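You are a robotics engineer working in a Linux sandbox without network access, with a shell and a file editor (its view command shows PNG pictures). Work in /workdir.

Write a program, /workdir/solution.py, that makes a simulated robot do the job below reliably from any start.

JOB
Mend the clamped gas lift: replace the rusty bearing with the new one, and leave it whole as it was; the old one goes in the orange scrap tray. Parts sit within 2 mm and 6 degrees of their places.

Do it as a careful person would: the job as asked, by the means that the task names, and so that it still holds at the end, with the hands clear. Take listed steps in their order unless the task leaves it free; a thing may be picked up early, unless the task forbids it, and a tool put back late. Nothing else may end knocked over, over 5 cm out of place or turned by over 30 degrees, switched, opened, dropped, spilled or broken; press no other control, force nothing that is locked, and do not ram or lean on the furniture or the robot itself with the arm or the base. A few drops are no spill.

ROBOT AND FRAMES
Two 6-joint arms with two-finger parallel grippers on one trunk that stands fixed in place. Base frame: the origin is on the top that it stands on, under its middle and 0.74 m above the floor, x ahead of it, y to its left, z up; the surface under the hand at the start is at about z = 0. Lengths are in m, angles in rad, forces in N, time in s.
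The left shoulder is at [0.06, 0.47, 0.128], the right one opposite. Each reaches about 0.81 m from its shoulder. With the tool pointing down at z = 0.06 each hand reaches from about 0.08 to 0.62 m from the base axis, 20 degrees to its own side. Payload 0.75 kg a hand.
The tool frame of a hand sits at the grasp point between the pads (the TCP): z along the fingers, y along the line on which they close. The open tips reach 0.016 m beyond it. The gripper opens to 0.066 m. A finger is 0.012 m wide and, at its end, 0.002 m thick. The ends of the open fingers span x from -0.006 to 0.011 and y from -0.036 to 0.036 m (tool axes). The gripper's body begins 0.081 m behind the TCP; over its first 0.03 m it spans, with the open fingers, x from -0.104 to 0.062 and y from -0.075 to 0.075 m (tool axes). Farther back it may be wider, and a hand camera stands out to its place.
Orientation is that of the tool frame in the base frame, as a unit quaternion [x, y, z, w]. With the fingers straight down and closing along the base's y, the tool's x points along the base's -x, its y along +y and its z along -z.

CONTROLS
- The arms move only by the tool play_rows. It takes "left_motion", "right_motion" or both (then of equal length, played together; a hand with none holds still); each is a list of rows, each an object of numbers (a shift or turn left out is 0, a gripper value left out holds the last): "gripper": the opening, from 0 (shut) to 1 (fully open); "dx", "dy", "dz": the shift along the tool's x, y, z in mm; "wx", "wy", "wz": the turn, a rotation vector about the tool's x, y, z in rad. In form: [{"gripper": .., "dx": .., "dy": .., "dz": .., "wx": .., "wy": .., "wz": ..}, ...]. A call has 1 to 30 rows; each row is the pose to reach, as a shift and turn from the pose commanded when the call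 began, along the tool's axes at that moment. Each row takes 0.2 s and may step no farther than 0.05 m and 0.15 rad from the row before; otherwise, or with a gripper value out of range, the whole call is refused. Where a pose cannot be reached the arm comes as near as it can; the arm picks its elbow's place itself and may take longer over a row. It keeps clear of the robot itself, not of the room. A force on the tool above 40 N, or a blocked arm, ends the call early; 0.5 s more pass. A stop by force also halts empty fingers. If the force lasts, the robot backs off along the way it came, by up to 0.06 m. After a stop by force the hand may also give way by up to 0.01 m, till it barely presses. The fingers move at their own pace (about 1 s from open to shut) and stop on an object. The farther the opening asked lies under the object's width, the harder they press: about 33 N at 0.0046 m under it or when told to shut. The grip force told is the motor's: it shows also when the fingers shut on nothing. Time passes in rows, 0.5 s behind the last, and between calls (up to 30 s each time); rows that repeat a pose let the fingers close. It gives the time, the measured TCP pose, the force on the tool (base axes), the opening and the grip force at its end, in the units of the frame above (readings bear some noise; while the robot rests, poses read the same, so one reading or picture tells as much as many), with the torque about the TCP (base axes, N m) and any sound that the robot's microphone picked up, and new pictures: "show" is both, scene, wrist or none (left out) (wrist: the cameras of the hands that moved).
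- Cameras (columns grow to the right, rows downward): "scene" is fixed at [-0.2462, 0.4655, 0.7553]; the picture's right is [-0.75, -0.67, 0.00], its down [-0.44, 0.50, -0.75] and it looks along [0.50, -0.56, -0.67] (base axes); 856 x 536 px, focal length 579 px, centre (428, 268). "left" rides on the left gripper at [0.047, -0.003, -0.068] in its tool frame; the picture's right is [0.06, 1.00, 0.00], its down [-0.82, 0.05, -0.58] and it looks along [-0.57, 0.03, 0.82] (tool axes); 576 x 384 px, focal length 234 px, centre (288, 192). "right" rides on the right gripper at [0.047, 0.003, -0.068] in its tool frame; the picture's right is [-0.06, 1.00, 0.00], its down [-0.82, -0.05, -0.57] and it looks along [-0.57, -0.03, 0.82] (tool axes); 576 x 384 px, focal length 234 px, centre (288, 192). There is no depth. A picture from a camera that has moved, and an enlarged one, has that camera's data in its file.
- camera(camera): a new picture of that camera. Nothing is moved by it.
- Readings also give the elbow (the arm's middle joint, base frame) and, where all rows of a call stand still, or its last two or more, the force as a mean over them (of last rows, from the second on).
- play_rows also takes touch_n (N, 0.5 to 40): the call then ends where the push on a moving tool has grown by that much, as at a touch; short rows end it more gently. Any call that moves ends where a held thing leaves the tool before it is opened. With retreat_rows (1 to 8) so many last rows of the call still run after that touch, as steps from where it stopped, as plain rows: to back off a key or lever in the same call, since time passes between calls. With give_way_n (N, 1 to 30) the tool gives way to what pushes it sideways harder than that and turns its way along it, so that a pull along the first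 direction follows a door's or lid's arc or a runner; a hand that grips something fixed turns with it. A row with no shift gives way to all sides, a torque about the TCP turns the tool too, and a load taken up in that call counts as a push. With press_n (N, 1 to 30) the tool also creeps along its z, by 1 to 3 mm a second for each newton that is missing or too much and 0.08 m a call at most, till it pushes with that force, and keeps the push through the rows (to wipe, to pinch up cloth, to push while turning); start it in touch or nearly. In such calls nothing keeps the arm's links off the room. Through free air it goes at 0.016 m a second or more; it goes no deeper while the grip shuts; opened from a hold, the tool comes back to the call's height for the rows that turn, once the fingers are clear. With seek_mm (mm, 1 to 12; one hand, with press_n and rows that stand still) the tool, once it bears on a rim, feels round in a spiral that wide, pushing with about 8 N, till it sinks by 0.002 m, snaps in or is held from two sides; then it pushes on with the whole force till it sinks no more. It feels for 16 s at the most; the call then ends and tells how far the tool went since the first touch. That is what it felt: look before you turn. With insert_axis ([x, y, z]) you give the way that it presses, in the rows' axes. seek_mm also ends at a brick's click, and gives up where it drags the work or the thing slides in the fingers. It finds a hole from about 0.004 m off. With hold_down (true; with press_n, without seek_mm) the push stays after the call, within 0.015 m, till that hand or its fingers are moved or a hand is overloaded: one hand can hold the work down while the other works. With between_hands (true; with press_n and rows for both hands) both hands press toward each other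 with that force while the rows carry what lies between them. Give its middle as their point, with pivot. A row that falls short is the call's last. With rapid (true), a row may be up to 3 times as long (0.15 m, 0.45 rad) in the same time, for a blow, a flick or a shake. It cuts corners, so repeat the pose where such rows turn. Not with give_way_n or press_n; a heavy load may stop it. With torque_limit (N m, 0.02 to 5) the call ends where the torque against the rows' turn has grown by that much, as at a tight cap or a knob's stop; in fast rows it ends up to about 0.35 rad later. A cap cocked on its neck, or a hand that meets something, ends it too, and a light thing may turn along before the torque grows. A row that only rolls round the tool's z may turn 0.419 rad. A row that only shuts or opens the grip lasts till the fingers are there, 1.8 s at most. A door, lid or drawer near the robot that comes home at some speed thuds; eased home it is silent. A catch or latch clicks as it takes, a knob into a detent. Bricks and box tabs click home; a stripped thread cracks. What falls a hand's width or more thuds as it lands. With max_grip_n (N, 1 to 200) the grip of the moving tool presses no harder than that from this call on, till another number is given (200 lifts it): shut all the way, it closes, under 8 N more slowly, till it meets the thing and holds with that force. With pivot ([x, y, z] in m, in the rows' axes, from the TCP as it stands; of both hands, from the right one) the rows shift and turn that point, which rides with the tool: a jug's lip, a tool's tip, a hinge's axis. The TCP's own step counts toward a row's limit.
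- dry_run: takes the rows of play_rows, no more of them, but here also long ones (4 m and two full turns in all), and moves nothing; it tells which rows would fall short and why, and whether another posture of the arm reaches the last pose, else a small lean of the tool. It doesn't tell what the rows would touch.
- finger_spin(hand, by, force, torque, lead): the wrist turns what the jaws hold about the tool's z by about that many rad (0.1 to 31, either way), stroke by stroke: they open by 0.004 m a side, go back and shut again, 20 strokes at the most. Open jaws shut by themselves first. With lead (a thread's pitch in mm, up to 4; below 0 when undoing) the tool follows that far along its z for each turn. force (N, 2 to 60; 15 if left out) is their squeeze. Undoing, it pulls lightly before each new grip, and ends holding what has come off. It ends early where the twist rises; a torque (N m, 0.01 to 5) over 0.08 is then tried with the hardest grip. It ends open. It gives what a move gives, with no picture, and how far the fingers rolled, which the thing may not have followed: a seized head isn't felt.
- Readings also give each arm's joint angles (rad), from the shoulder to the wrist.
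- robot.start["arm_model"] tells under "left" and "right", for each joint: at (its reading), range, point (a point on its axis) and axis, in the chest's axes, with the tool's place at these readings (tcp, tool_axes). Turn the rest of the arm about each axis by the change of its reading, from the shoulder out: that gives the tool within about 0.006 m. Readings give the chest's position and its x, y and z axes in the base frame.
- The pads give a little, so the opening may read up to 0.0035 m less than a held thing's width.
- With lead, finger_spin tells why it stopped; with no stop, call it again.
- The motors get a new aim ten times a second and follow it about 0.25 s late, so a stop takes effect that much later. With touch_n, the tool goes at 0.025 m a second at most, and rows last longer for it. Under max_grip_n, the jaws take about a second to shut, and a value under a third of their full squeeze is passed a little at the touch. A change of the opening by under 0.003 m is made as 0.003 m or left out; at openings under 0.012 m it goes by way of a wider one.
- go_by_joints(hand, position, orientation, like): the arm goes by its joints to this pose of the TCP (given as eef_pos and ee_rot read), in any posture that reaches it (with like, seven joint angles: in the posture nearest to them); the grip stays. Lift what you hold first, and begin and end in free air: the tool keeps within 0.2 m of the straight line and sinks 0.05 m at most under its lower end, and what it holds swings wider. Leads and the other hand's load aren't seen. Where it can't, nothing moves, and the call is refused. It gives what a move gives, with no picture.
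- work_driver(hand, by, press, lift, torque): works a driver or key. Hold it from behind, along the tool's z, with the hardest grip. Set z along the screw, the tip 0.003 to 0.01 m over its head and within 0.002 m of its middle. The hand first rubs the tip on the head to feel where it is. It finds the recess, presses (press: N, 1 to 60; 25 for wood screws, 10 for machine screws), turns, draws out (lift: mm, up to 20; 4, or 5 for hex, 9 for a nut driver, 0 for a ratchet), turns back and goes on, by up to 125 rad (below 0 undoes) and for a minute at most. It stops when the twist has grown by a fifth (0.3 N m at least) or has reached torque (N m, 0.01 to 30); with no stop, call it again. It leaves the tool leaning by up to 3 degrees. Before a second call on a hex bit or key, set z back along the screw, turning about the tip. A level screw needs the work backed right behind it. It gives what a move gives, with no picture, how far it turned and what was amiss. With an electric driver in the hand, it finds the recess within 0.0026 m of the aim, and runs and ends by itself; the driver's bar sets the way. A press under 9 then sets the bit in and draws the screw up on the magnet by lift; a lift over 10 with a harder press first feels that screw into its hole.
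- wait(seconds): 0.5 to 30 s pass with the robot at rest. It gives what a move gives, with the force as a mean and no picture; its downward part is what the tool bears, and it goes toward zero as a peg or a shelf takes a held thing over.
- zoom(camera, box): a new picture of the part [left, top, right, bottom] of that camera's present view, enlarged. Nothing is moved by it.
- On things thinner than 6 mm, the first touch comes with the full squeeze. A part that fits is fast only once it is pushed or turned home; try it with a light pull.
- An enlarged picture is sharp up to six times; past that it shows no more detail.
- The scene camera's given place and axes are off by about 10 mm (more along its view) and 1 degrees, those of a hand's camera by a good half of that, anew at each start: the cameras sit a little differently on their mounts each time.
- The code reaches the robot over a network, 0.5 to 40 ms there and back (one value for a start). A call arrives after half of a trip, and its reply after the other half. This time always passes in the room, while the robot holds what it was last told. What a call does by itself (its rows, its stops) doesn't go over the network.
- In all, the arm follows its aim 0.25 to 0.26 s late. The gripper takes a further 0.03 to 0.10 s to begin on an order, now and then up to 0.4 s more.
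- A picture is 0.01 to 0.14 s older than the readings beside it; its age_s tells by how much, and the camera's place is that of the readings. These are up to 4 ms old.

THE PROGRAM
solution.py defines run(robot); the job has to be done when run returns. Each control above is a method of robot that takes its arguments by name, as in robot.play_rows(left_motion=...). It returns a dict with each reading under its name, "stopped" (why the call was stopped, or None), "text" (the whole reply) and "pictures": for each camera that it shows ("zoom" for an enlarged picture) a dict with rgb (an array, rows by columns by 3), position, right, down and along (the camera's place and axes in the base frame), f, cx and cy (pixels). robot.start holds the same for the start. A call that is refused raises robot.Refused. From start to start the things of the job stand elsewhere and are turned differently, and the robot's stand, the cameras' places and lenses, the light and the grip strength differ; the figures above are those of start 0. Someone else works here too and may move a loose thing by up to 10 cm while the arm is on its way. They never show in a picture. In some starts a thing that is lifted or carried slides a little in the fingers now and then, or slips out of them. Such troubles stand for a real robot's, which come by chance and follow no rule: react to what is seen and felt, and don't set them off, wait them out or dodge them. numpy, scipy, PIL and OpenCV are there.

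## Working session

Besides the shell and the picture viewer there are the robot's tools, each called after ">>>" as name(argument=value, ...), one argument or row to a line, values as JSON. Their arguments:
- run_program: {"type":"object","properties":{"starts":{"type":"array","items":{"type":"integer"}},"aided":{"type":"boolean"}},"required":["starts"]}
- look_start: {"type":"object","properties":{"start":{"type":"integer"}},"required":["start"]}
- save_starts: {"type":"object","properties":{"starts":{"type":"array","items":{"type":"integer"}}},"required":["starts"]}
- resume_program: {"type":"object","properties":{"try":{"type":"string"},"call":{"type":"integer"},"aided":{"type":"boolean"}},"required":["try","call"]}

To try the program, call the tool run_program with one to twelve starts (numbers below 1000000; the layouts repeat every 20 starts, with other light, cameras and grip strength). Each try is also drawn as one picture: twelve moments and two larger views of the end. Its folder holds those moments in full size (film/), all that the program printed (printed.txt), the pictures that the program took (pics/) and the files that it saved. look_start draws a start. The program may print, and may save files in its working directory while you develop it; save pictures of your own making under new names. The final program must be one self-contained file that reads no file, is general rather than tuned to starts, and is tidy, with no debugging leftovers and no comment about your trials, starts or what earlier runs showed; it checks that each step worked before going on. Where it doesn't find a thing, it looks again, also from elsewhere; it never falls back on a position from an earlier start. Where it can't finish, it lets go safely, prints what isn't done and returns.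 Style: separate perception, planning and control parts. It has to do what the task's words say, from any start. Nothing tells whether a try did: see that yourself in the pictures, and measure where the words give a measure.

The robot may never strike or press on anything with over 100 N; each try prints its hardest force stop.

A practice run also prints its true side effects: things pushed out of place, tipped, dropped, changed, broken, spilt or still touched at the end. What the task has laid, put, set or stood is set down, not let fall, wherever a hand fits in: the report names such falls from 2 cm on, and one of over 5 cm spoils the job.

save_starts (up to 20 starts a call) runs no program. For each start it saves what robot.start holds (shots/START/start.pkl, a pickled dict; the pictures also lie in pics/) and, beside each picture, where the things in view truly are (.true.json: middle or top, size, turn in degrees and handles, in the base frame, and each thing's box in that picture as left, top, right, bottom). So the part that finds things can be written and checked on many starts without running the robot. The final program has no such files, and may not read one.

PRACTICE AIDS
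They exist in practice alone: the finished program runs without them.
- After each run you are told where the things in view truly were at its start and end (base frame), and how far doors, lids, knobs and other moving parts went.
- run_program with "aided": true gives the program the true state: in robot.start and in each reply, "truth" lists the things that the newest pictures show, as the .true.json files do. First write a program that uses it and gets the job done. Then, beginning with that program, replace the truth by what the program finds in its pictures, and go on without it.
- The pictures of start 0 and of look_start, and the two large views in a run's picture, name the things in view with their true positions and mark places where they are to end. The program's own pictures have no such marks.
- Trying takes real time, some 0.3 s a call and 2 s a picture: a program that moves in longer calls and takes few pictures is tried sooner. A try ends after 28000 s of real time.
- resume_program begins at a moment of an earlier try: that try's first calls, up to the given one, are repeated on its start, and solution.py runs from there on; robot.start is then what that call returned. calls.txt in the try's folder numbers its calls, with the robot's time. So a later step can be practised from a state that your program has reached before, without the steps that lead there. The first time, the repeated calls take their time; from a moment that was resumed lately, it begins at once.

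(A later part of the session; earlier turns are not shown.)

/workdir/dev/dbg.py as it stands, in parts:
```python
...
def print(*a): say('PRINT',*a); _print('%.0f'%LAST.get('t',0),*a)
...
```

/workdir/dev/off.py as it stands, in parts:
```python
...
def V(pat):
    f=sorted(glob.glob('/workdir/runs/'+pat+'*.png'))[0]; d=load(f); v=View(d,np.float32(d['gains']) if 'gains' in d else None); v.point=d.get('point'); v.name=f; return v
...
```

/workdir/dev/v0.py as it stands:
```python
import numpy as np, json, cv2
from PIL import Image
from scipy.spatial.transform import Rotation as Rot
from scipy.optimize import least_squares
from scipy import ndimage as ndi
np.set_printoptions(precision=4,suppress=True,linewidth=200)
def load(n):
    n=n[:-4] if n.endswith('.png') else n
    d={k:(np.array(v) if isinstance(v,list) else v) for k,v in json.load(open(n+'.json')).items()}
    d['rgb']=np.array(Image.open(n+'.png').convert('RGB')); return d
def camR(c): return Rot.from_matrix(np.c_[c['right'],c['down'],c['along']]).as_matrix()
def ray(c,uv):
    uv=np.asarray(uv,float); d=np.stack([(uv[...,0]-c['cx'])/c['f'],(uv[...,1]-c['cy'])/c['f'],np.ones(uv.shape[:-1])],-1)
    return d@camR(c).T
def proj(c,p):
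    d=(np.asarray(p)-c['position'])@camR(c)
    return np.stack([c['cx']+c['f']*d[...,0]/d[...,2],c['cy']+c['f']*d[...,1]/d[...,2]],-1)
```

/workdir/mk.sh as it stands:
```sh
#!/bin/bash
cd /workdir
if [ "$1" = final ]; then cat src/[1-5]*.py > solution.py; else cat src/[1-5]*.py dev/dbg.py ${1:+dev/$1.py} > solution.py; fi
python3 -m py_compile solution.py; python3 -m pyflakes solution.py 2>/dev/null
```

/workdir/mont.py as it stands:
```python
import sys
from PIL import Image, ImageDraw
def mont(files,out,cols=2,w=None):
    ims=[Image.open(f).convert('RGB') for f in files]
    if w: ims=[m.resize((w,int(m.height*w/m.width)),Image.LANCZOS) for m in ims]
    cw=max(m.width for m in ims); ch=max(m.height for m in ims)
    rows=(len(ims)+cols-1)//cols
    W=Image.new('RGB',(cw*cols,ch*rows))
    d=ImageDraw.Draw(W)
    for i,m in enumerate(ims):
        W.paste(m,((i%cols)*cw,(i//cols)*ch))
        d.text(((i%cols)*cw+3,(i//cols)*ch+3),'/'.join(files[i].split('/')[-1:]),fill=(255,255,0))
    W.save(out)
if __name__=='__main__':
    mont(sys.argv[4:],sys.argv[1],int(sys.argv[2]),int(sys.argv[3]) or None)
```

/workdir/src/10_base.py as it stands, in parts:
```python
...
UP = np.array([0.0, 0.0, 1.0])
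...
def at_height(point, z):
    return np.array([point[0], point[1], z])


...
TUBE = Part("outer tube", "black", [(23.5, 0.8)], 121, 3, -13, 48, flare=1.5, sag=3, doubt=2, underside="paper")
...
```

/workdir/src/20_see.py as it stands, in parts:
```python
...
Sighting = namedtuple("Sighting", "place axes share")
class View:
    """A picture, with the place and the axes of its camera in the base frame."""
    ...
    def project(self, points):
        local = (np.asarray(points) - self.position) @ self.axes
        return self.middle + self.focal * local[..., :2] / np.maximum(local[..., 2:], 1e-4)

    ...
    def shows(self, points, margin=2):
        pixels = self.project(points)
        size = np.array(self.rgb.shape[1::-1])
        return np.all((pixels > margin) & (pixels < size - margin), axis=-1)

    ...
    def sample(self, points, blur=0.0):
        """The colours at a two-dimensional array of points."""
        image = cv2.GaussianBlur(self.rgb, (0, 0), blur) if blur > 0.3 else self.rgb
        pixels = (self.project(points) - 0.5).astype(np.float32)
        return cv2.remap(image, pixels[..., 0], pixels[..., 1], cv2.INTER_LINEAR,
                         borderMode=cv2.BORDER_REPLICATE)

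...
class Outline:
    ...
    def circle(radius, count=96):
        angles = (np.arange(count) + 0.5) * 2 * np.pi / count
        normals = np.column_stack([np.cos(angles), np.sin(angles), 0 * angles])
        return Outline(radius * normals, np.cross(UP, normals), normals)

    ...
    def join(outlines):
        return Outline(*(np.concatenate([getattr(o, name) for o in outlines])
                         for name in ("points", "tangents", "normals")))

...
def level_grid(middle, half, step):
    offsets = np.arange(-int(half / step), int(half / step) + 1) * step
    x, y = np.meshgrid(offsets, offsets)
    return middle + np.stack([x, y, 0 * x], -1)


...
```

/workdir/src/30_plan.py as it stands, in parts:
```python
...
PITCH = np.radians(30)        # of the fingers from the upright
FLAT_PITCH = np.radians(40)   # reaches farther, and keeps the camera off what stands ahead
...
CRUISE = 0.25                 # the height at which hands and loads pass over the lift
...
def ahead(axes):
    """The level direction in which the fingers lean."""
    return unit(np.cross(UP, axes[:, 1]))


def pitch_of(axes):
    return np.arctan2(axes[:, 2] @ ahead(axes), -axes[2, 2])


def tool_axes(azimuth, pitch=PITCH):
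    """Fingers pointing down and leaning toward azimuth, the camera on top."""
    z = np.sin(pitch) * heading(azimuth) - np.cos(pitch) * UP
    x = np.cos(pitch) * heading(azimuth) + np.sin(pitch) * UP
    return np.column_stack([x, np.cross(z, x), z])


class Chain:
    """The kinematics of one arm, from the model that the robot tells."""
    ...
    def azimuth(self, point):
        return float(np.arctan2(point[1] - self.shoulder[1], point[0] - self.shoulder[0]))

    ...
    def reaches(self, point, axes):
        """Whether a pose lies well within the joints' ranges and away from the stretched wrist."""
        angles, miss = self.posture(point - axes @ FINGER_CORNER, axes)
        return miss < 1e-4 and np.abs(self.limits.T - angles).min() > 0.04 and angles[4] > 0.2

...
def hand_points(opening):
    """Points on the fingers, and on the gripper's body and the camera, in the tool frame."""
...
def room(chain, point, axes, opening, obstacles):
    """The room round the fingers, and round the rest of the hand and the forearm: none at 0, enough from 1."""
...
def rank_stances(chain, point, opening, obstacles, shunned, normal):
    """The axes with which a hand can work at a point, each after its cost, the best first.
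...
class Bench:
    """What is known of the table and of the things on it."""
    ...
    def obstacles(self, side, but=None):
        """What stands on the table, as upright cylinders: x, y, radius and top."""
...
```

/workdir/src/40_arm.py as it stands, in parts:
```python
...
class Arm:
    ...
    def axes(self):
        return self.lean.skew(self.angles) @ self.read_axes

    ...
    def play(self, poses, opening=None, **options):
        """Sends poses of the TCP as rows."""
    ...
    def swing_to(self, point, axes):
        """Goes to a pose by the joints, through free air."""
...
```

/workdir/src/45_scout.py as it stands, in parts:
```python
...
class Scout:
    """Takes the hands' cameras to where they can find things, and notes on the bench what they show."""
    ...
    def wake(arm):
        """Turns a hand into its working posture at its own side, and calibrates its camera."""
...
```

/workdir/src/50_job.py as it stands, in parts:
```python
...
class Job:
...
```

```bash
cd /workdir; cat dev/t_paper.py; cat dev/t_loc.py; cat dev/off.py; cat dev/lg.sh; ls runs | tail -8; grep -n "look_over\|LOOK_OVER\|PRINT\|DROPPED" runs/032_start17/log.txt | head -40
```

```text
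exec(open('/workdir/dev/off.py').read())
import re
parts={p.name:p for p in COVERS+(RUSTY,NEW)}
rows=[]
for f in sorted(glob.glob('/workdir/runs/02[5-8]_start*/log.txt')):
    L=open(f).read().split('\n'); run=f.split('/')[3]
    for i,l in enumerate(L):
        m=re.search(r'LOCATE \w+ ([a-z ]+) \[(.*?)\] 0.250',l)
        if not m: continue
        part=parts[m[1]]; pic=None; res=None
        for k in L[i+1:i+60]:
            p=re.search(r'pic (\d+)',k)
            if p and pic is None: pic=int(p[1])
            r=re.search(r' locate +-> (.*)',k)
            if r: res=r[1]; break
            if 'LOOK_OVER' in k: break
        if not res: continue
        place=np.array(re.search(r'\[(.*?)\]',res)[1].split(),float)*MM
        v=V(f'{run}/{pic:03d}'); out=[]
        for half in (.035,.05,.07):
            g=level_grid(place,half,3*MM); out.append(round(float(v.painted(g,'paper').mean()),2))
        rows.append((out,run,pic,part.name,res))
rows.sort(key=lambda r:-r[0][1])
for r in rows[:22]: print(*r)
print(len(rows))
exec(open('/workdir/dev/off.py').read())
import re
parts={p.name:p for p in COVERS+(RUSTY,NEW)}
rows=[]
for f in sorted(glob.glob('/workdir/runs/02[5-6]_start*/log.txt')):
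    L=open(f).read().split('\n'); run=f.split('/')[3]; pic=None; first=False
    for i,l in enumerate(L):
        p=re.search(r'pic (\d+)',l)
        if p: pic=int(p[1])
        if 'LOCATE' in l: first=True
        m=re.search(r'find_part ([a-z ]+) \[(.*?)\] 0.005 0.025',l)
        if not m or not first: continue
        first=False; part=parts[m[1]]; g=np.array(m[2].split(),float)*MM
        s=find_part(V(f'{run}/{pic:03d}'),part,g,5*MM,25*MM,UPRIGHT if part.underside else LEANING)
        rows.append((round(s.share,2) if s else 0,run,pic,part.name,s and round(np.degrees(tilt_of(s.axes))),s and round((s.place[2]-g[2])*1e3)))
rows.sort(key=lambda r:r[0])
for r in rows[:14]: print(*r)
print(len(rows),[r for r in rows if r[4] and r[4]>12])
import glob,time,sys
for f in sorted(glob.glob('/workdir/src/[1-3]*.py')): exec(open(f).read())
from v0 import load
from PIL import Image
np.set_printoptions(precision=2,suppress=True,linewidth=200)
def V(pat):
    f=sorted(glob.glob('/workdir/runs/'+pat+'*.png'))[0]; d=load(f); v=View(d,np.float32(d['gains']) if 'gains' in d else None); v.point=d.get('point'); v.name=f; return v
def list_rings(v,guess,r0,r1,search=3e-3):
    out=[]; step=.12e-3; grid=level_grid(guess,r1+search+1e-3,step); field=edge_field(v,grid,step); near=apart(grid,guess)<search
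    for r in np.arange(r0,r1,step):
        o=Outline.circle(r,160); s=edge_scores(field,o.points,o.normals,step)*near; out.append((r,grid[np.unravel_index(s.argmax(),s.shape)],s.max()))
    for k in range(1,len(out)-1):
        if out[k][2]>max(out[k-1][2],out[k+1][2],.45):
            r,seen,sc=out[k]; p,_,sh=fit_outline(v,Outline.circle(r),seen,np.eye(3),(.25e-3,.2e-3),(1e-3,1e-3,3e-3),1e-6); d=v.position[2]-p[2]
            print('   r/d %.5f r@z %.2f'%(r/d,1e3*r/d*(v.position[2]-guess[2])),(v.position+(p-v.position)*(v.position[2]-guess[2])/d)*1e3,'%.2f %.2f'%(sc,sh))
#!/bin/bash
# lg.sh run t0 t1
awk -v a=$2 -v b=$3 '$1+0>=a && $1+0<=b' /workdir/runs/$1/log.txt | grep -v "T leaflet\|T orange\|T rubber" | sed 's/  */ /g' | cut -c1-${4:-210}
031_start13
031_start16
031_start7
031_start9
032_start13
032_start17
032_start18
032_start3
270: 344.3 #219   DROPPED rusty bearing [ 2.5 -9.7 15.9]
271: 347.7 #221  PRINT Trying to put the rusty bearing into the tray: it has slipped out of the fingers
279: 353.0 #226     LOOK_OVER left rusty bearing [305.3  -2.1   3.1]
286: 355.0 #229     look_over  -> <[ 302.6 -110.9    9.5] tilt 18.5 sh 1.00>
287: 355.0 #229     LOOK_OVER left rusty bearing [ 302.6 -110.9    9.5]
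295: 358.3 #232     look_over  -> <[ 305.  -111.    10.4] tilt 0.0 sh 0.94>
312: 389.2 #251  PRINT Trying to put the rusty bearing into the tray: the fingers missed it
317: 389.2 #251     LOOK_OVER left rusty bearing [ 305.  -111.    10.4]
324: 402.1 #256     look_over  -> <[ 308.9 -107.3   10.4] tilt 0.0 sh 0.97>
361: 454.1 #287     LOOK_OVER left rusty bearing [ 212.4 -115.6    4.6]
368: 466.4 #291     look_over  -> <[ 217.5 -101.1    3.2] tilt 0.0 sh 1.00>
424: 526.7 #330     LOOK_OVER right new bearing [ 279.  -213.3    9.7]
431: 535.6 #334     look_over  -> <[ 281.8 -207.4   10.4] tilt 0.0 sh 1.00>
455: 583.8 #362   DROPPED new bearing [18.5 26.8 23.4]
456: 587.3 #364  PRINT Trying to put on the new bearing: it has slipped out of the fingers
465: 592.9 #369     LOOK_OVER right new bearing [317.9  20.7   3.7]
469: 594.7 #371     LOOK_OVER right new bearing [193.6  11.9   0. ]
473: 597.0 #373     LOOK_OVER right new bearing [ 442.3 -147.8    0. ]
482: 602.2 #377     LOOK_OVER right new bearing [ 222.  -217.5    0. ]
486: 609.2 #379     LOOK_OVER right new bearing [  21.2 -172.4    0. ]
490: 612.6 #381     LOOK_OVER right new bearing [ 346.5 -381.2    0. ]
494: 617.3 #383     LOOK_OVER right new bearing [ 559.9 -469.9    0. ]
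498: 620.4 #385     LOOK_OVER right new bearing [ 323.2 -613.7    0. ]
502: 623.9 #387     LOOK_OVER left new bearing [317.9  20.7   3.7]
507: 631.9 #390     LOOK_OVER left new bearing [193.6 -11.7   0. ]
514: 634.2 #393     look_over  -> <[344.4 124.9   4.9] tilt 0.0 sh 0.98>
515: 634.2 #393     LOOK_OVER left new bearing [344.4 124.9   4.9]
519: 637.2 #395     LOOK_OVER left new bearing [442.3 148.    0. ]
523: 639.1 #397     LOOK_OVER left new bearing [222.  217.7   0. ]
527: 641.9 #399     LOOK_OVER left new bearing [ 21.2 172.6   0. ]
531: 645.0 #401     LOOK_OVER left new bearing [346.5 381.4   0. ]
535: 649.7 #403     LOOK_OVER left new bearing [559.9 470.1   0. ]
539: 652.8 #405     LOOK_OVER left new bearing [323.2 613.9   0. ]
543: 656.3 #407  PRINT Trying to put on the new bearing: it isn't on the table
552: 666.2 #412     LOOK_OVER right new bearing [320.9 612.2   3.1]
561: 678.0 #417     look_over  -> <[337.1 110.7   9.8] tilt 16.1 sh 0.58>
562: 678.0 #417     LOOK_OVER right new bearing [337.1 110.7   9.8]
566: 682.5 #419     LOOK_OVER right new bearing [193.6  11.9   0. ]
570: 684.8 #421     LOOK_OVER right new bearing [ 442.3 -147.8    0. ]
579: 690.3 #425     look_over  -> <[342.6 104.4  16.6] tilt 15.2 sh 0.58>
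```

View /workdir/start0/pics/000_scene.png

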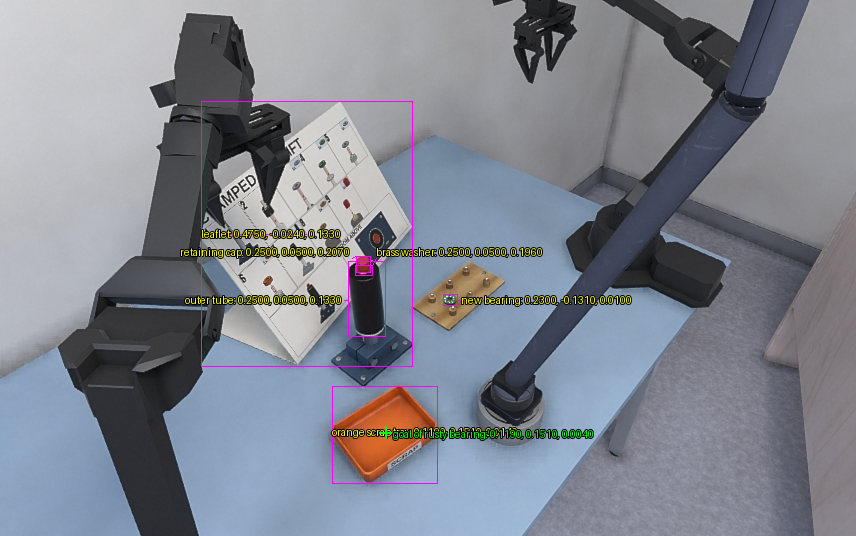

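```bash
cd /workdir; sed -n 502,520p runs/032_start17/log.txt | cut -c1-200; sed -n 552,585p runs/032_start17/log.txt | cut -c1-200
```

```text
 623.9 #387     LOOK_OVER left new bearing [317.9  20.7   3.7]
 631.9 #389      LOCATE left new bearing [317.9  20.7   3.7] 0.250
 631.9 #390             T thrust washer [0.3, 0.0, 0.171] tilt 2
 631.9 #390       pic 85 at [318.   19.9 250.7]
 631.9 #390       spot_part  -> []
 631.9 #390     LOOK_OVER left new bearing [193.6 -11.7   0. ]
 634.2 #391      LOCATE left new bearing [193.6 -11.7   0. ] 0.250
 634.2 #392       pic 86 at [193.5 -13.3 247.2]
 634.2 #392       spot_part  -> [[343.0, 124.0, 3.1]]
 634.2 #393       pic 87 at [193.5 -13.3 247.3]
 634.2 #393       find_part new bearing [343.  124.    3.1] 0.005 0.025 -> <[344.4 124.9   4.9] tilt 0.0 sh 0.98>
 634.2 #393      locate  -> <[344.4 124.9   4.9] tilt 0.0 sh 0.98>
 634.2 #393     look_over  -> <[344.4 124.9   4.9] tilt 0.0 sh 0.98>
 634.2 #393     LOOK_OVER left new bearing [344.4 124.9   4.9]
 637.2 #394      LOCATE left new bearing [344.4 124.9   4.9] 0.250
 637.2 #395       pic 88 at [343.1 123.6 247. ]
 637.2 #395       spot_part  -> []
 637.2 #395     LOOK_OVER left new bearing [442.3 148.    0. ]
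 639.1 #396      LOCATE left new bearing [442.3 148.    0. ] 0.250
 666.2 #412     LOOK_OVER right new bearing [320.9 612.2   3.1]
 678.0 #414      LOCATE right new bearing [203.  118.  258.1] 0.250
 678.0 #415       pic 96 at [203.5 117.5 258.2]
 678.0 #415       spot_part  -> [[336.0, 109.8, 3.7]]
 678.0 #416       pic 97 at [203.5 117.5 258.2]
 678.0 #416       find_part new bearing [336.  109.8   3.7] 0.005 0.025 -> <[337.1 110.7   9.8] tilt 16.1 sh 0.58>
 678.0 #417       pic 98 at [203.5 117.6 258.2]
 678.0 #417       find_part new bearing [328.2 110.4  23.7] 0.008 0.015 -> None
 678.0 #417      locate  -> <[337.1 110.7   9.8] tilt 16.1 sh 0.58>
 678.0 #417     look_over  -> <[337.1 110.7   9.8] tilt 16.1 sh 0.58>
 678.0 #417     LOOK_OVER right new bearing [337.1 110.7   9.8]
 682.5 #418      LOCATE right new bearing [337.1 110.7   9.8] 0.250
 682.5 #419       pic 99 at [322.   73.4 243.3]
 682.5 #419       spot_part  -> []
 682.5 #419     LOOK_OVER right new bearing [193.6  11.9   0. ]
 684.8 #420      LOCATE right new bearing [193.6  11.9   0. ] 0.250
 684.8 #421       pic 100 at [191.9  14.  245. ]
 684.8 #421       spot_part  -> []
 684.8 #421     LOOK_OVER right new bearing [ 442.3 -147.8    0. ]
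 690.3 #422      LOCATE right new bearing [ 442.3 -147.8    0. ] 0.250
 690.3 #423       pic 101 at [ 443.6 -149.5  249. ]
 690.3 #423       spot_part  -> [[334.1, 111.2, 3.7]]
 690.3 #424       pic 102 at [ 443.6 -149.4  249. ]
 690.3 #424       find_part new bearing [334.1 111.2   3.7] 0.005 0.025 -> <[342.6 104.4  16.6] tilt 15.2 sh 0.58>
 690.3 #425       pic 103 at [ 443.6 -149.4  249.1]
 690.3 #425       find_part new bearing [340.7  95.9  23.7] 0.008 0.015 -> None
 690.3 #425      locate  -> <[342.6 104.4  16.6] tilt 15.2 sh 0.58>
 690.3 #425     look_over  -> <[342.6 104.4  16.6] tilt 15.2 sh 0.58>
 690.3 #425     LOOK_OVER right new bearing [342.6 104.4  16.6]
 696.9 #426      LOCATE right new bearing [342.6 104.4  16.6] 0.250
 696.9 #427       pic 104 at [322.1  67.3 256.9]
 696.9 #427       spot_part  -> []
 696.9 #427     LOOK_OVER right new bearing [ 222.  -217.5    0. ]
 700.4 #428      LOCATE right new bearing [ 222.  -217.5    0. ] 0.250
```

```bash
cd /workdir; R=runs/032_start17; python3 mont.py m.png 2 640 $R/085*.png $R/086*.png $R/088*.png $R/099*.png; grep -n "LOOK_OVER\|PRINT\|DROPPED\|pic " runs/032_start3/log.txt | sed -n '/DROPPED thrust/,$p' | head -24 | cut -c1-150
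```

```text
596: 694.6 #452   DROPPED thrust washer [18.7  7.8 22.6]
597: 698.0 #454  PRINT Trying to put on the thrust washer: it has slipped out of the fingers
601: 703.4 #459    pic 92 at [294.4   5.7 223.9]
607: 703.4 #459     LOOK_OVER right thrust washer [312.1  11.8   4.6]
609: 705.0 #461       pic 93 at [311.8   9.2 251.2]
611: 705.0 #462       pic 94 at [311.5   9.4 251.3]
613: 705.0 #463       pic 95 at [311.5   9.5 251.4]
615: 705.0 #464       pic 96 at [311.4   9.5 251.4]
617: 705.0 #465       pic 97 at [311.6   9.9 251.5]
619: 705.0 #466       pic 98 at [311.6   9.9 251.5]
621: 705.0 #467       pic 99 at [311.6   9.9 251.6]
623: 705.0 #468       pic 100 at [311.6   9.9 251.6]
625: 705.0 #469       pic 101 at [311.6   9.9 251.6]
627: 705.0 #470       pic 102 at [311.6  10.  251.7]
629: 705.0 #471       pic 103 at [311.5  10.1 251.7]
631: 705.0 #472       pic 104 at [311.5  10.1 251.7]
633: 705.0 #473       pic 105 at [312.   10.  251.9]
637: 705.0 #473     LOOK_OVER right thrust washer [193.6  11.9   0. ]
639: 720.4 #475       pic 106 at [192.8  12.  248.3]
641: 720.4 #476       pic 107 at [192.8  12.  248.3]
643: 720.4 #477       pic 108 at [192.8  11.9 248.4]
645: 720.4 #478       pic 109 at [192.8  11.9 248.4]
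647: 720.4 #479       pic 110 at [192.8  11.9 248.6]
649: 720.4 #480       pic 111 at [192.8  11.9 248.6]
```

View /workdir/m.png

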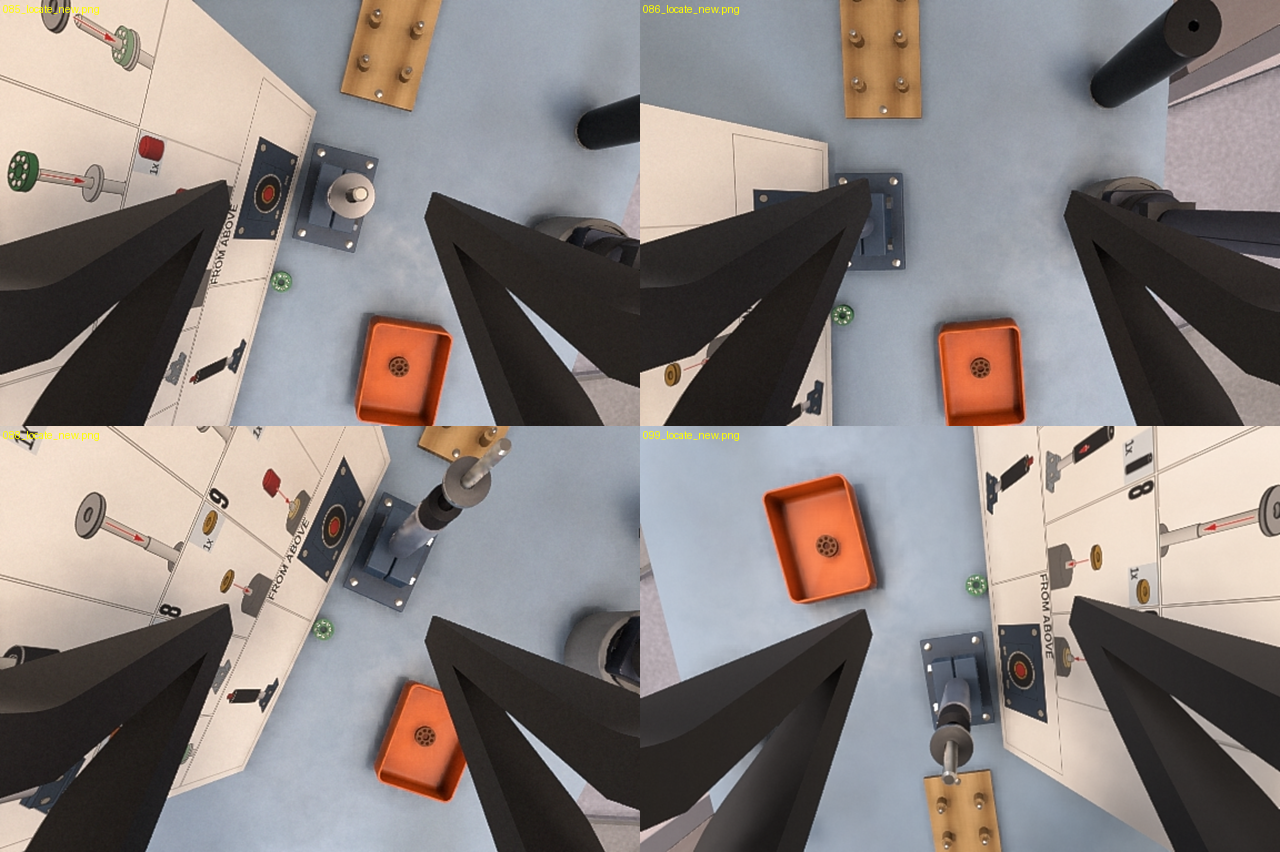

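```bash
cd /workdir; R=runs/032_start3; grep -n "T leaflet\|T thrust" $R/log.txt | tail -5 | cut -c1-150; awk '/DROPPED thrust/{f=1} f&&/LOCATE/{getline; while($0!~/pic /) getline; print}' $R/log.txt | head -16 | cut -c1-100; python3 mont.py m.png 2 640 $R/093*.png $R/106*.png
```

```text
593: 692.4 #451         T thrust washer [0.318, 0.008, 0.231] tilt 1
595: 694.6 #452         T thrust washer [0.449, 0.014, 0.002] tilt 180
600: 703.4 #459          T thrust washer [0.3, 0.0, 0.172] tilt 0
603: 703.4 #459  MOUNT thrust washer
1192:1067.0 #746  MOUNT thrust washer
 705.0 #461       pic 93 at [311.8   9.2 251.2]
 720.4 #475       pic 106 at [192.8  12.  248.3]
 737.8 #489       pic 119 at [297.3  -3.2 248.9]
 754.7 #503       pic 132 at [ 443.6 -148.2  246.2]
 772.9 #517       pic 145 at [ 221.6 -218.1  248.6]
 790.9 #531       pic 158 at [  21.8 -173.   248.3]
 810.6 #545       pic 171 at [ 345.2 -381.2  249.6]
 827.2 #559       pic 184 at [ 391.3 -459.6  248.9]
 843.5 #573       pic 197 at [ 558.6 -470.5  248.7]
 861.8 #587       pic 210 at [ 322.7 -613.5  246.9]
 884.9 #602       pic 223 at [310.7  13.1 249.2]
 900.0 #616       pic 236 at [191.6 -12.  247.4]
 917.3 #630       pic 249 at [259.2 -45.1 251.4]
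 936.9 #644       pic 262 at [439.2 150.5 249.6]
 954.3 #658       pic 275 at [220.4 218.4 248.5]
 972.7 #672       pic 288 at [ 20.4 172.8 250.2]
```

View /workdir/m.png

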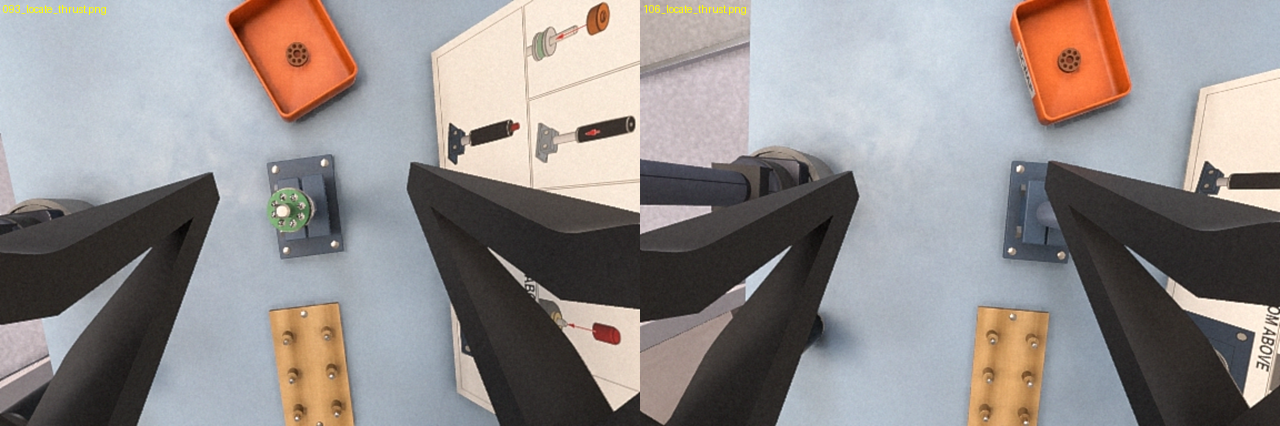

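```bash
cd /workdir/dev; cat > t_crop.py <<'E'
exec(open('/workdir/dev/off.py').read())
run=sys.argv[1]; p=np.array(sys.argv[2].split(','),float); tiles=[]
for n in sys.argv[3:]:
    v=V(f'{run}/{int(n):03d}'); g=level_grid(p,.06,.5e-3); im=(v.sample(g)*v.shows(g)[...,None]).astype('u1').copy(); cv2.putText(im,n,(3,14),0,.5,(255,255,0)); tiles.append(im)
while len(tiles)%5: tiles.append(0*tiles[0])
Image.fromarray(np.vstack([np.hstack(tiles[i:i+5]) for i in range(0,len(tiles),5)])).save('/workdir/m.png')
E
python3 t_crop.py 032_start3 .449,.014,.003 93 106 119 132 145 223 236 249 262 275
```

```text
(no output)
```

View /workdir/m.png

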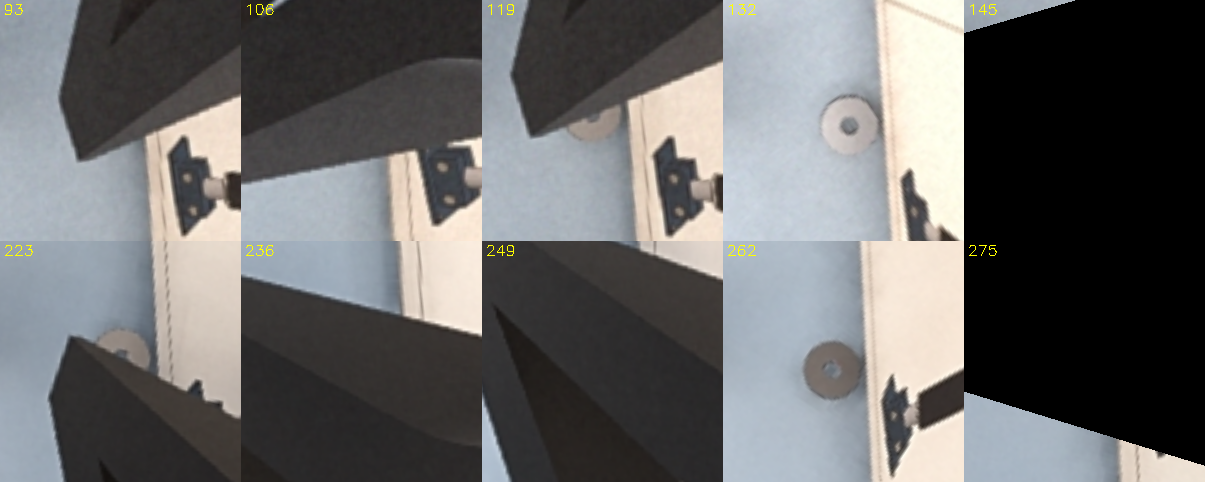

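```bash
cd /workdir; python3 - <<'E'
import json,glob
for s in (0,3,17,18):
    f=glob.glob(f'shots/{s}/pics/*scene.true.json') or glob.glob(f'shots/{s}/*scene*.true.json')
    d=json.load(open(f[0]))
    for t in (d if isinstance(d,list) else d.get('things',d)):
        if 'leaflet' in t['name'] or 'tube' in t['name']: print(s,t)
E
cat dev/t_map.py; grep -n "PRINT\|DROPPED\|best_stance\|T leaflet" runs/032_start18/log.txt | head -20 | cut -c1-170
```

```text
0 {'name': 'outer tube', 'centre': [0.25, 0.05, 0.133], 'size': [0.05, 0.049, 0.121], 'yaw': -90.0, 'tilt': 0, 'foot_top_z': [0.073, 0.194], 'box': [348, 261, 385, 336]}
0 {'name': 'leaflet', 'centre': [0.475, -0.024, 0.133], 'size': [0.42, 0.193, 0.265], 'yaw': -74.0, 'tilt': 0, 'foot_top_z': [0.0, 0.265], 'box': [201, 101, 412, 366]}
3 {'name': 'outer tube', 'centre': [0.3, 0.0, 0.133], 'size': [0.05, 0.049, 0.121], 'yaw': -90.0, 'tilt': 0, 'foot_top_z': [0.073, 0.194], 'box': [420, 280, 458, 362]}
17 {'name': 'outer tube', 'centre': [0.3, 0.0, 0.133], 'size': [0.05, 0.049, 0.121], 'yaw': -90.0, 'tilt': 0, 'foot_top_z': [0.073, 0.194], 'box': [381, 212, 415, 283]}
18 {'name': 'outer tube', 'centre': [0.3, 0.0, 0.133], 'size': [0.05, 0.049, 0.121], 'yaw': -90.0, 'tilt': 0, 'foot_top_z': [0.073, 0.194], 'box': [485, 278, 525, 358]}
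exec(open('/workdir/dev/off.py').read())
import pickle,json
tiles=[]
for f in sys.argv[1:]:
    f='/workdir/runs/'+f; d=pickle.load(open(f+'/bench.pkl','rb')); b=Bench(); b.tips,b.levels,b.table,b.leaflet=d['tips'],d['levels'],d['table'],d['leaflet']; b.board=Sighting(*d['board'])
    b.plate=Sighting(*d['plate']) if 'plate' in d else Sighting(0,turn(np.pi/2*UP),1)
    L,R=[Chain(s,d['model'][s],np.array(d['chest'])) for s in('left','right')]
    t=[t for t in json.load(open(glob.glob('/workdir/shots/%d/**/*scene*.true.json'%(int(f.split('start')[1])%20),recursive=True)[0]))['things'] if 'tray' in t['name']][0] if 0 else None
    import re
    m=re.search(r'T orange scrap tray \[(.*?)\]',open(f+'/log.txt').read()); 
    b.stack.pop(TUBE); b.loose[TUBE]=next(b.berths(TUBE,[R],PITCH))+TUBE.height*UP
    print(b.loose[TUBE]); tip=b.tips['right']; n=13; im=np.zeros((2*n+1,2*n+1,3),'u1'); ob=b.obstacles('right')
    for i in range(-n,n+1,1):
        for j in range(-n,n+1,1):
            if (i+j)%2: continue
            p=at_height(tip,0)+[-i*.01,-j*.01,0]; q=np.abs((p-at_height(tip,0))@b.plate.axes)[:2]
            if np.hypot(i,j)<2.7: continue
            if all(q<np.array(CLAMP_SIZE)/2): p[2]=.045
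            elif all(q<np.array(CLAMP_SIZE)/2+.011): continue
            elif all(q<np.array(PLATE_SIZE)/2): p[2]=.008
            near=ob[apart(ob[:,:3],p)<.3]; r=rank_stances(R,p,.036,near,(),UP); c=r[0][0] if r else 99
            l=rank_stances(L,p,.036,near,(),UP) if c>2 else []; cl=l[0][0] if l else 99
            im[i+n,j+n]=(255,0,0) if c==cl==99 else (0,0,255) if cl+2<c else (0,max(60,255-70*c),0) if np.isclose(pitch_of(r[0][1]),PITCH) else (max(60,255-50*c),)*2+(0,)
    tiles.append(cv2.resize(im,None,fx=14,fy=14,interpolation=0))
Image.fromarray(np.hstack(tiles)).save('/workdir/m_%s.png'%sys.argv[1])
11:  11.4 #5         T leaflet [0.517, 0.013, 0.133] tilt 0
33:  31.2 #24   best_stance right [ 289.7 -222.6   86. ] 0.066 -> 0.052 az67/30
256: 332.3 #213   DROPPED rusty bearing [ 35.2 -19.4  20.5]
257: 335.8 #215  PRINT Trying to put the rusty bearing into the tray: it has slipped out of the fingers
276: 343.2 #223     best_stance left [385.8 -20.8   4.9] 0.035 [  -0.    0. 1000.] -> inf None
277: 343.2 #223     best_stance right [385.8 -20.8   4.9] 0.035 [  -0.    0. 1000.] -> inf None
278: 343.2 #223  PRINT Trying to put the rusty bearing into the tray: no hand reaches it
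293: 345.5 #226     best_stance left [386.9 -20.3   0.5] 0.035 [  -0.   -0. 1000.] -> inf None
294: 345.5 #226     best_stance right [386.9 -20.3   0.5] 0.035 [  -0.   -0. 1000.] -> inf None
295: 345.5 #226  PRINT Trying to put the rusty bearing into the tray: no hand reaches it
310: 347.5 #229     best_stance left [386.8 -20.3   0.7] 0.035 [   0.   -0. 1000.] -> inf None
311: 347.5 #229     best_stance right [386.8 -20.3   0.7] 0.035 [   0.   -0. 1000.] -> inf None
312: 347.5 #229  PRINT Trying to put the rusty bearing into the tray: no hand reaches it
327: 349.6 #232     best_stance left [386.9 -20.2   0.9] 0.035 [   0.   -0. 1000.] -> inf None
328: 349.6 #232     best_stance right [386.9 -20.2   0.9] 0.035 [   0.   -0. 1000.] -> inf None
329: 349.6 #232  PRINT Trying to put the rusty bearing into the tray: no hand reaches it
344: 351.7 #235     best_stance left [387.1 -20.3   0.8] 0.035 [   0.   -0. 1000.] -> inf None
345: 351.7 #235     best_stance right [387.1 -20.3   0.8] 0.035 [   0.   -0. 1000.] -> inf None
346: 351.7 #235  PRINT Trying to put the rusty bearing into the tray: no hand reaches it
361: 353.8 #238     best_stance left [387.1 -20.2   0.8] 0.035 [   0.   -0. 1000.] -> inf None
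```

```bash
cd /workdir/dev; cat > t_tight.py <<'E'
exec(open('/workdir/dev/off.py').read())
import pickle
def bench(run):
    d=pickle.load(open('/workdir/runs/'+run+'/bench.pkl','rb')); b=Bench(); b.tips,b.levels,b.table,b.leaflet=d['tips'],d['levels'],d['table'],d['leaflet']; b.board=Sighting(*d['board']); b.plate=Sighting(*d['plate']); b.stack.pop(TUBE)
    return b,[Chain(s,d['model'][s],np.array(d['chest'])) for s in('left','right')]
if __name__=='__main__':
  for run,p in (('032_start18',(.387,-.02,.003)),('032_start3',(.449,.014,.003)),('032_start17',(.338,.112,.003))):
    b,chains=bench(run); p=np.array(p); full=b.leaflet.copy()
    row=full[np.abs(full[:,1]-p[1])<.008]; print(run,'tip',b.tips['right'],'leaflet row',(row[:5]*1e3).round().tolist())
    for give in (0,.02,.04,.06):
        b.leaflet=full-give*UP; b.leaflet=b.leaflet[b.leaflet[:,2]>0]
        for c in chains:
            r=rank_stances(c,p,.036,b.obstacles(c.side),(),UP)
            print('  give',give,c.side,[('%.2f az%.0f/%.0f'%(k,np.degrees(np.arctan2(*ahead(a)[1::-1])),np.degrees(pitch_of(a))),np.round(room(c,p,a,.036,b.obstacles(c.side)),1).tolist()) for k,a in r[:2]])
E
python3 t_tight.py
```

```text
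032_start18 tip [0.3 0.  0.2] leaflet row [[500.0, -25.0, 12.0], [515.0, -25.0, 50.0], [530.0, -25.0, 88.0], [545.0, -25.0, 125.0], [560.0, -25.0, 162.0]]
  give 0 left []
  give 0 right []
  give 0.02 left []
  give 0.02 right []
  give 0.04 left []
  give 0.04 right []
  give 0.06 left []
  give 0.06 right []
032_start3 tip [0.29 0.   0.21] leaflet row [[470.0, 20.0, 12.0], [485.0, 20.0, 50.0], [500.0, 20.0, 88.0], [515.0, 20.0, 125.0], [530.0, 20.0, 162.0]]
  give 0 left [('2.10 az-30/30', [-0.6, 0.8]), ('2.48 az-25/30', [-0.4, 0.5])]
  give 0 right []
  give 0.02 left [('0.48 az-30/30', [1.9, 0.8]), ('1.08 az-25/30', [2.2, 0.5])]
  give 0.02 right []
  give 0.04 left [('0.48 az-30/30', [2.0, 0.8]), ('1.08 az-25/30', [2.2, 0.5])]
  give 0.04 right []
  give 0.06 left [('0.48 az-30/30', [4.9, 0.8]), ('1.08 az-25/30', [5.1, 0.5])]
  give 0.06 right [('1.72 az71/40', [3.7, 0.6]), ('2.19 az76/40', [3.7, 0.3])]
032_start17 tip [ 0.3  -0.01  0.2 ] leaflet row [[365.0, 110.0, 25.0], [380.0, 110.0, 62.0], [395.0, 110.0, 100.0], [410.0, 110.0, 138.0], [425.0, 110.0, 175.0]]
  give 0 left [('0.20 az-12/30', [1.0, 1.0]), ('0.39 az-7/30', [1.3, 0.9])]
  give 0 right [('2.90 az39/40', [-0.0, 0.6])]
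  give 0.02 left [('0.20 az-12/30', [1.0, 1.0]), ('0.39 az-7/30', [1.3, 0.9])]
  give 0.02 right [('2.45 az39/40', [0.4, 0.6])]
  give 0.04 left [('0.15 az-32/30', [2.8, 1.5]), ('0.17 az-27/30', [3.0, 1.5])]
  give 0.04 right [('1.85 az39/40', [2.8, 0.6])]
  give 0.06 left [('0.15 az-32/30', [2.8, 1.5]), ('0.17 az-27/30', [3.0, 1.5])]
  give 0.06 right [('1.85 az39/40', [2.8, 0.6])]
```

```bash
cd /workdir/dev; cat > t2.py <<'E'
__name__='x'; exec(open('/workdir/dev/t_tight.py').read())
b,chains=bench('032_start18'); p=np.array((.387,-.02,.003))
for y in np.arange(-.2,.25,.05):
    row=b.leaflet[np.abs(b.leaflet[:,1]-y)<.008]; print('%.2f'%y,row[:1,0],end='; ')
print()
for c in chains:
  ob=b.obstacles(c.side)
  for pitch in (PITCH,FLAT_PITCH):
    out=[]
    for sw in np.radians([-100,-80,-60,-40,-20,20,30,40,50,60,80,100]):
        a=tool_axes(c.azimuth(p)+c.inward*sw,pitch)
        out.append('%.0f:%.1f%s%s'%(np.degrees(sw),room(c,p,a,.036,ob)[1],'' if c.reaches(p,a) else 'X','' if c.reaches(at_height(p,CRUISE),a) else 'C'))
    print(c.side,np.degrees(pitch).round(),' '.join(out))
E
python3 t2.py; cd ..; python3 mont.py m.png 2 640 $(ls runs/032_start18/*locate_rusty*.png | head -1) runs/032_start18/film/*12* 2>/dev/null || ls runs/032_start18/film
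```

```text
-0.20 [0.57]; -0.15 [0.38]; -0.10 [0.4]; -0.05 [0.5]; -0.00 [0.42]; 0.05 [0.44]; 0.10 [0.45]; 0.15 [0.47]; 0.20 [0.48]; 
left 30.0 -100:-1.1XC -80:-0.8C -60:-1.3C -40:-2.6 -20:-1.1 20:-0.5 30:-0.2 40:-0.4 50:-0.2C 60:-0.5C 80:-1.1C 100:-1.7XC
left 40.0 -100:-0.4XC -80:-0.6C -60:-1.3C -40:-2.4 -20:-1.1 20:-0.3 30:-0.2 40:-0.3 50:-0.3 60:-0.7C 80:-1.7C 100:-2.4XC
right 30.0 -100:-1.8C -80:-1.7C -60:-2.2 -40:-0.7 -20:-0.3 20:-0.4 30:-0.4 40:-0.9 50:-1.1 60:-1.6 80:-2.2C 100:-1.7C
right 40.0 -100:-0.7C -80:-1.7C -60:-2.1 -40:-0.7 -20:-0.2 20:-0.3 30:-0.8 40:-1.2 50:-2.0 60:-2.2 80:-2.3C 100:-2.3C
00_0s.png
01_24s.png
02_42s.png
03_65s.png
04_85s.png
05_113s.png
06_137s.png
07_174s.png
08_206s.png
09_259s.png
10_307s.png
11_362s.png
```

```bash
cd /workdir; cat > dev/e18.py <<'E'


def _run(robot):
    job=Job(robot); arm=job.left; Scout.wake(arm)
    p=np.array([.2,.22,.27])
    for az,pitch in ((-48,48),(-48,-30),(-138,10),(42,10)):
        ax=tool_axes(np.radians(az),np.radians(pitch))
        try: arm.swing_to(p,ax)
        except Mishap as e: print(az,pitch,e); continue
        for o in (.066,.036):
            arm.play([arm.commanded]*6,o)
            v=View(robot.start['pictures']['scene']); c=v.project(arm.tcp-.06*arm.axes[:,2]); box=np.clip([c[0]-150,c[1]-94,c[0]+150,c[1]+94],0,[856,536,856,536]).tolist()
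            v=View(robot.zoom(camera='scene',box=box)['pictures']['zoom']); im=np.clip(v.rgb**.6*9,0,255).astype('u1').copy()
            for pts,col in zip(hand_points(o),((0,255,0),(255,0,0))):
                for q in v.project(arm.tcp+pts@arm.axes.T): cv2.circle(im,tuple(q.astype(int).tolist()),2,col,-1)
            Image.fromarray(im).save(f'h_{az}_{pitch}_{int(o*1e3)}.png')
E
./mk.sh e18
```

```text
(no output)
```

>>> run_program(
  starts=[0],
  aided=true,
)

```text
start 0: the program ran to its end; ended at 37 s after 24 calls; force stops 0; side effects: none; picture: runs/033_start0/film.png
truly, at the start (base frame, m): new bearing middle [0.23, -0.131, 0.01], turned -106.0 degrees; outer tube middle [0.25, 0.05, 0.133], turned -90.0 degrees; brass washer middle [0.25, 0.05, 0.196], turned -90.0 degrees; retaining cap middle [0.25, 0.05, 0.207], turned -90.0 degrees; orange scrap tray top [0.119, 0.151, 0.004], turned -100.0 degrees; leaflet middle [0.475, -0.024, 0.133], turned -74.0 degrees; orange scrap tray middle [0.119, 0.151, 0.014], turned -100.0 degrees
truly, at the end (base frame, m): new bearing middle [0.23, -0.131, 0.01], turned -106.0 degrees; outer tube middle [0.25, 0.05, 0.133], turned -90.0 degrees; brass washer middle [0.25, 0.05, 0.196], turned -90.0 degrees; retaining cap middle [0.25, 0.05, 0.207], turned -90.0 degrees; orange scrap tray top [0.119, 0.151, 0.004], turned -100.0 degrees; orange scrap tray middle [0.119, 0.151, 0.014], turned -100.0 degrees; leaflet middle [0.475, -0.024, 0.133], turned -74.0 degrees
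37 END cpu 3
```

```bash
cd /workdir; python3 mont.py m.png 3 520 runs/033_start0/h_*.png
```

```text
(no output)
```

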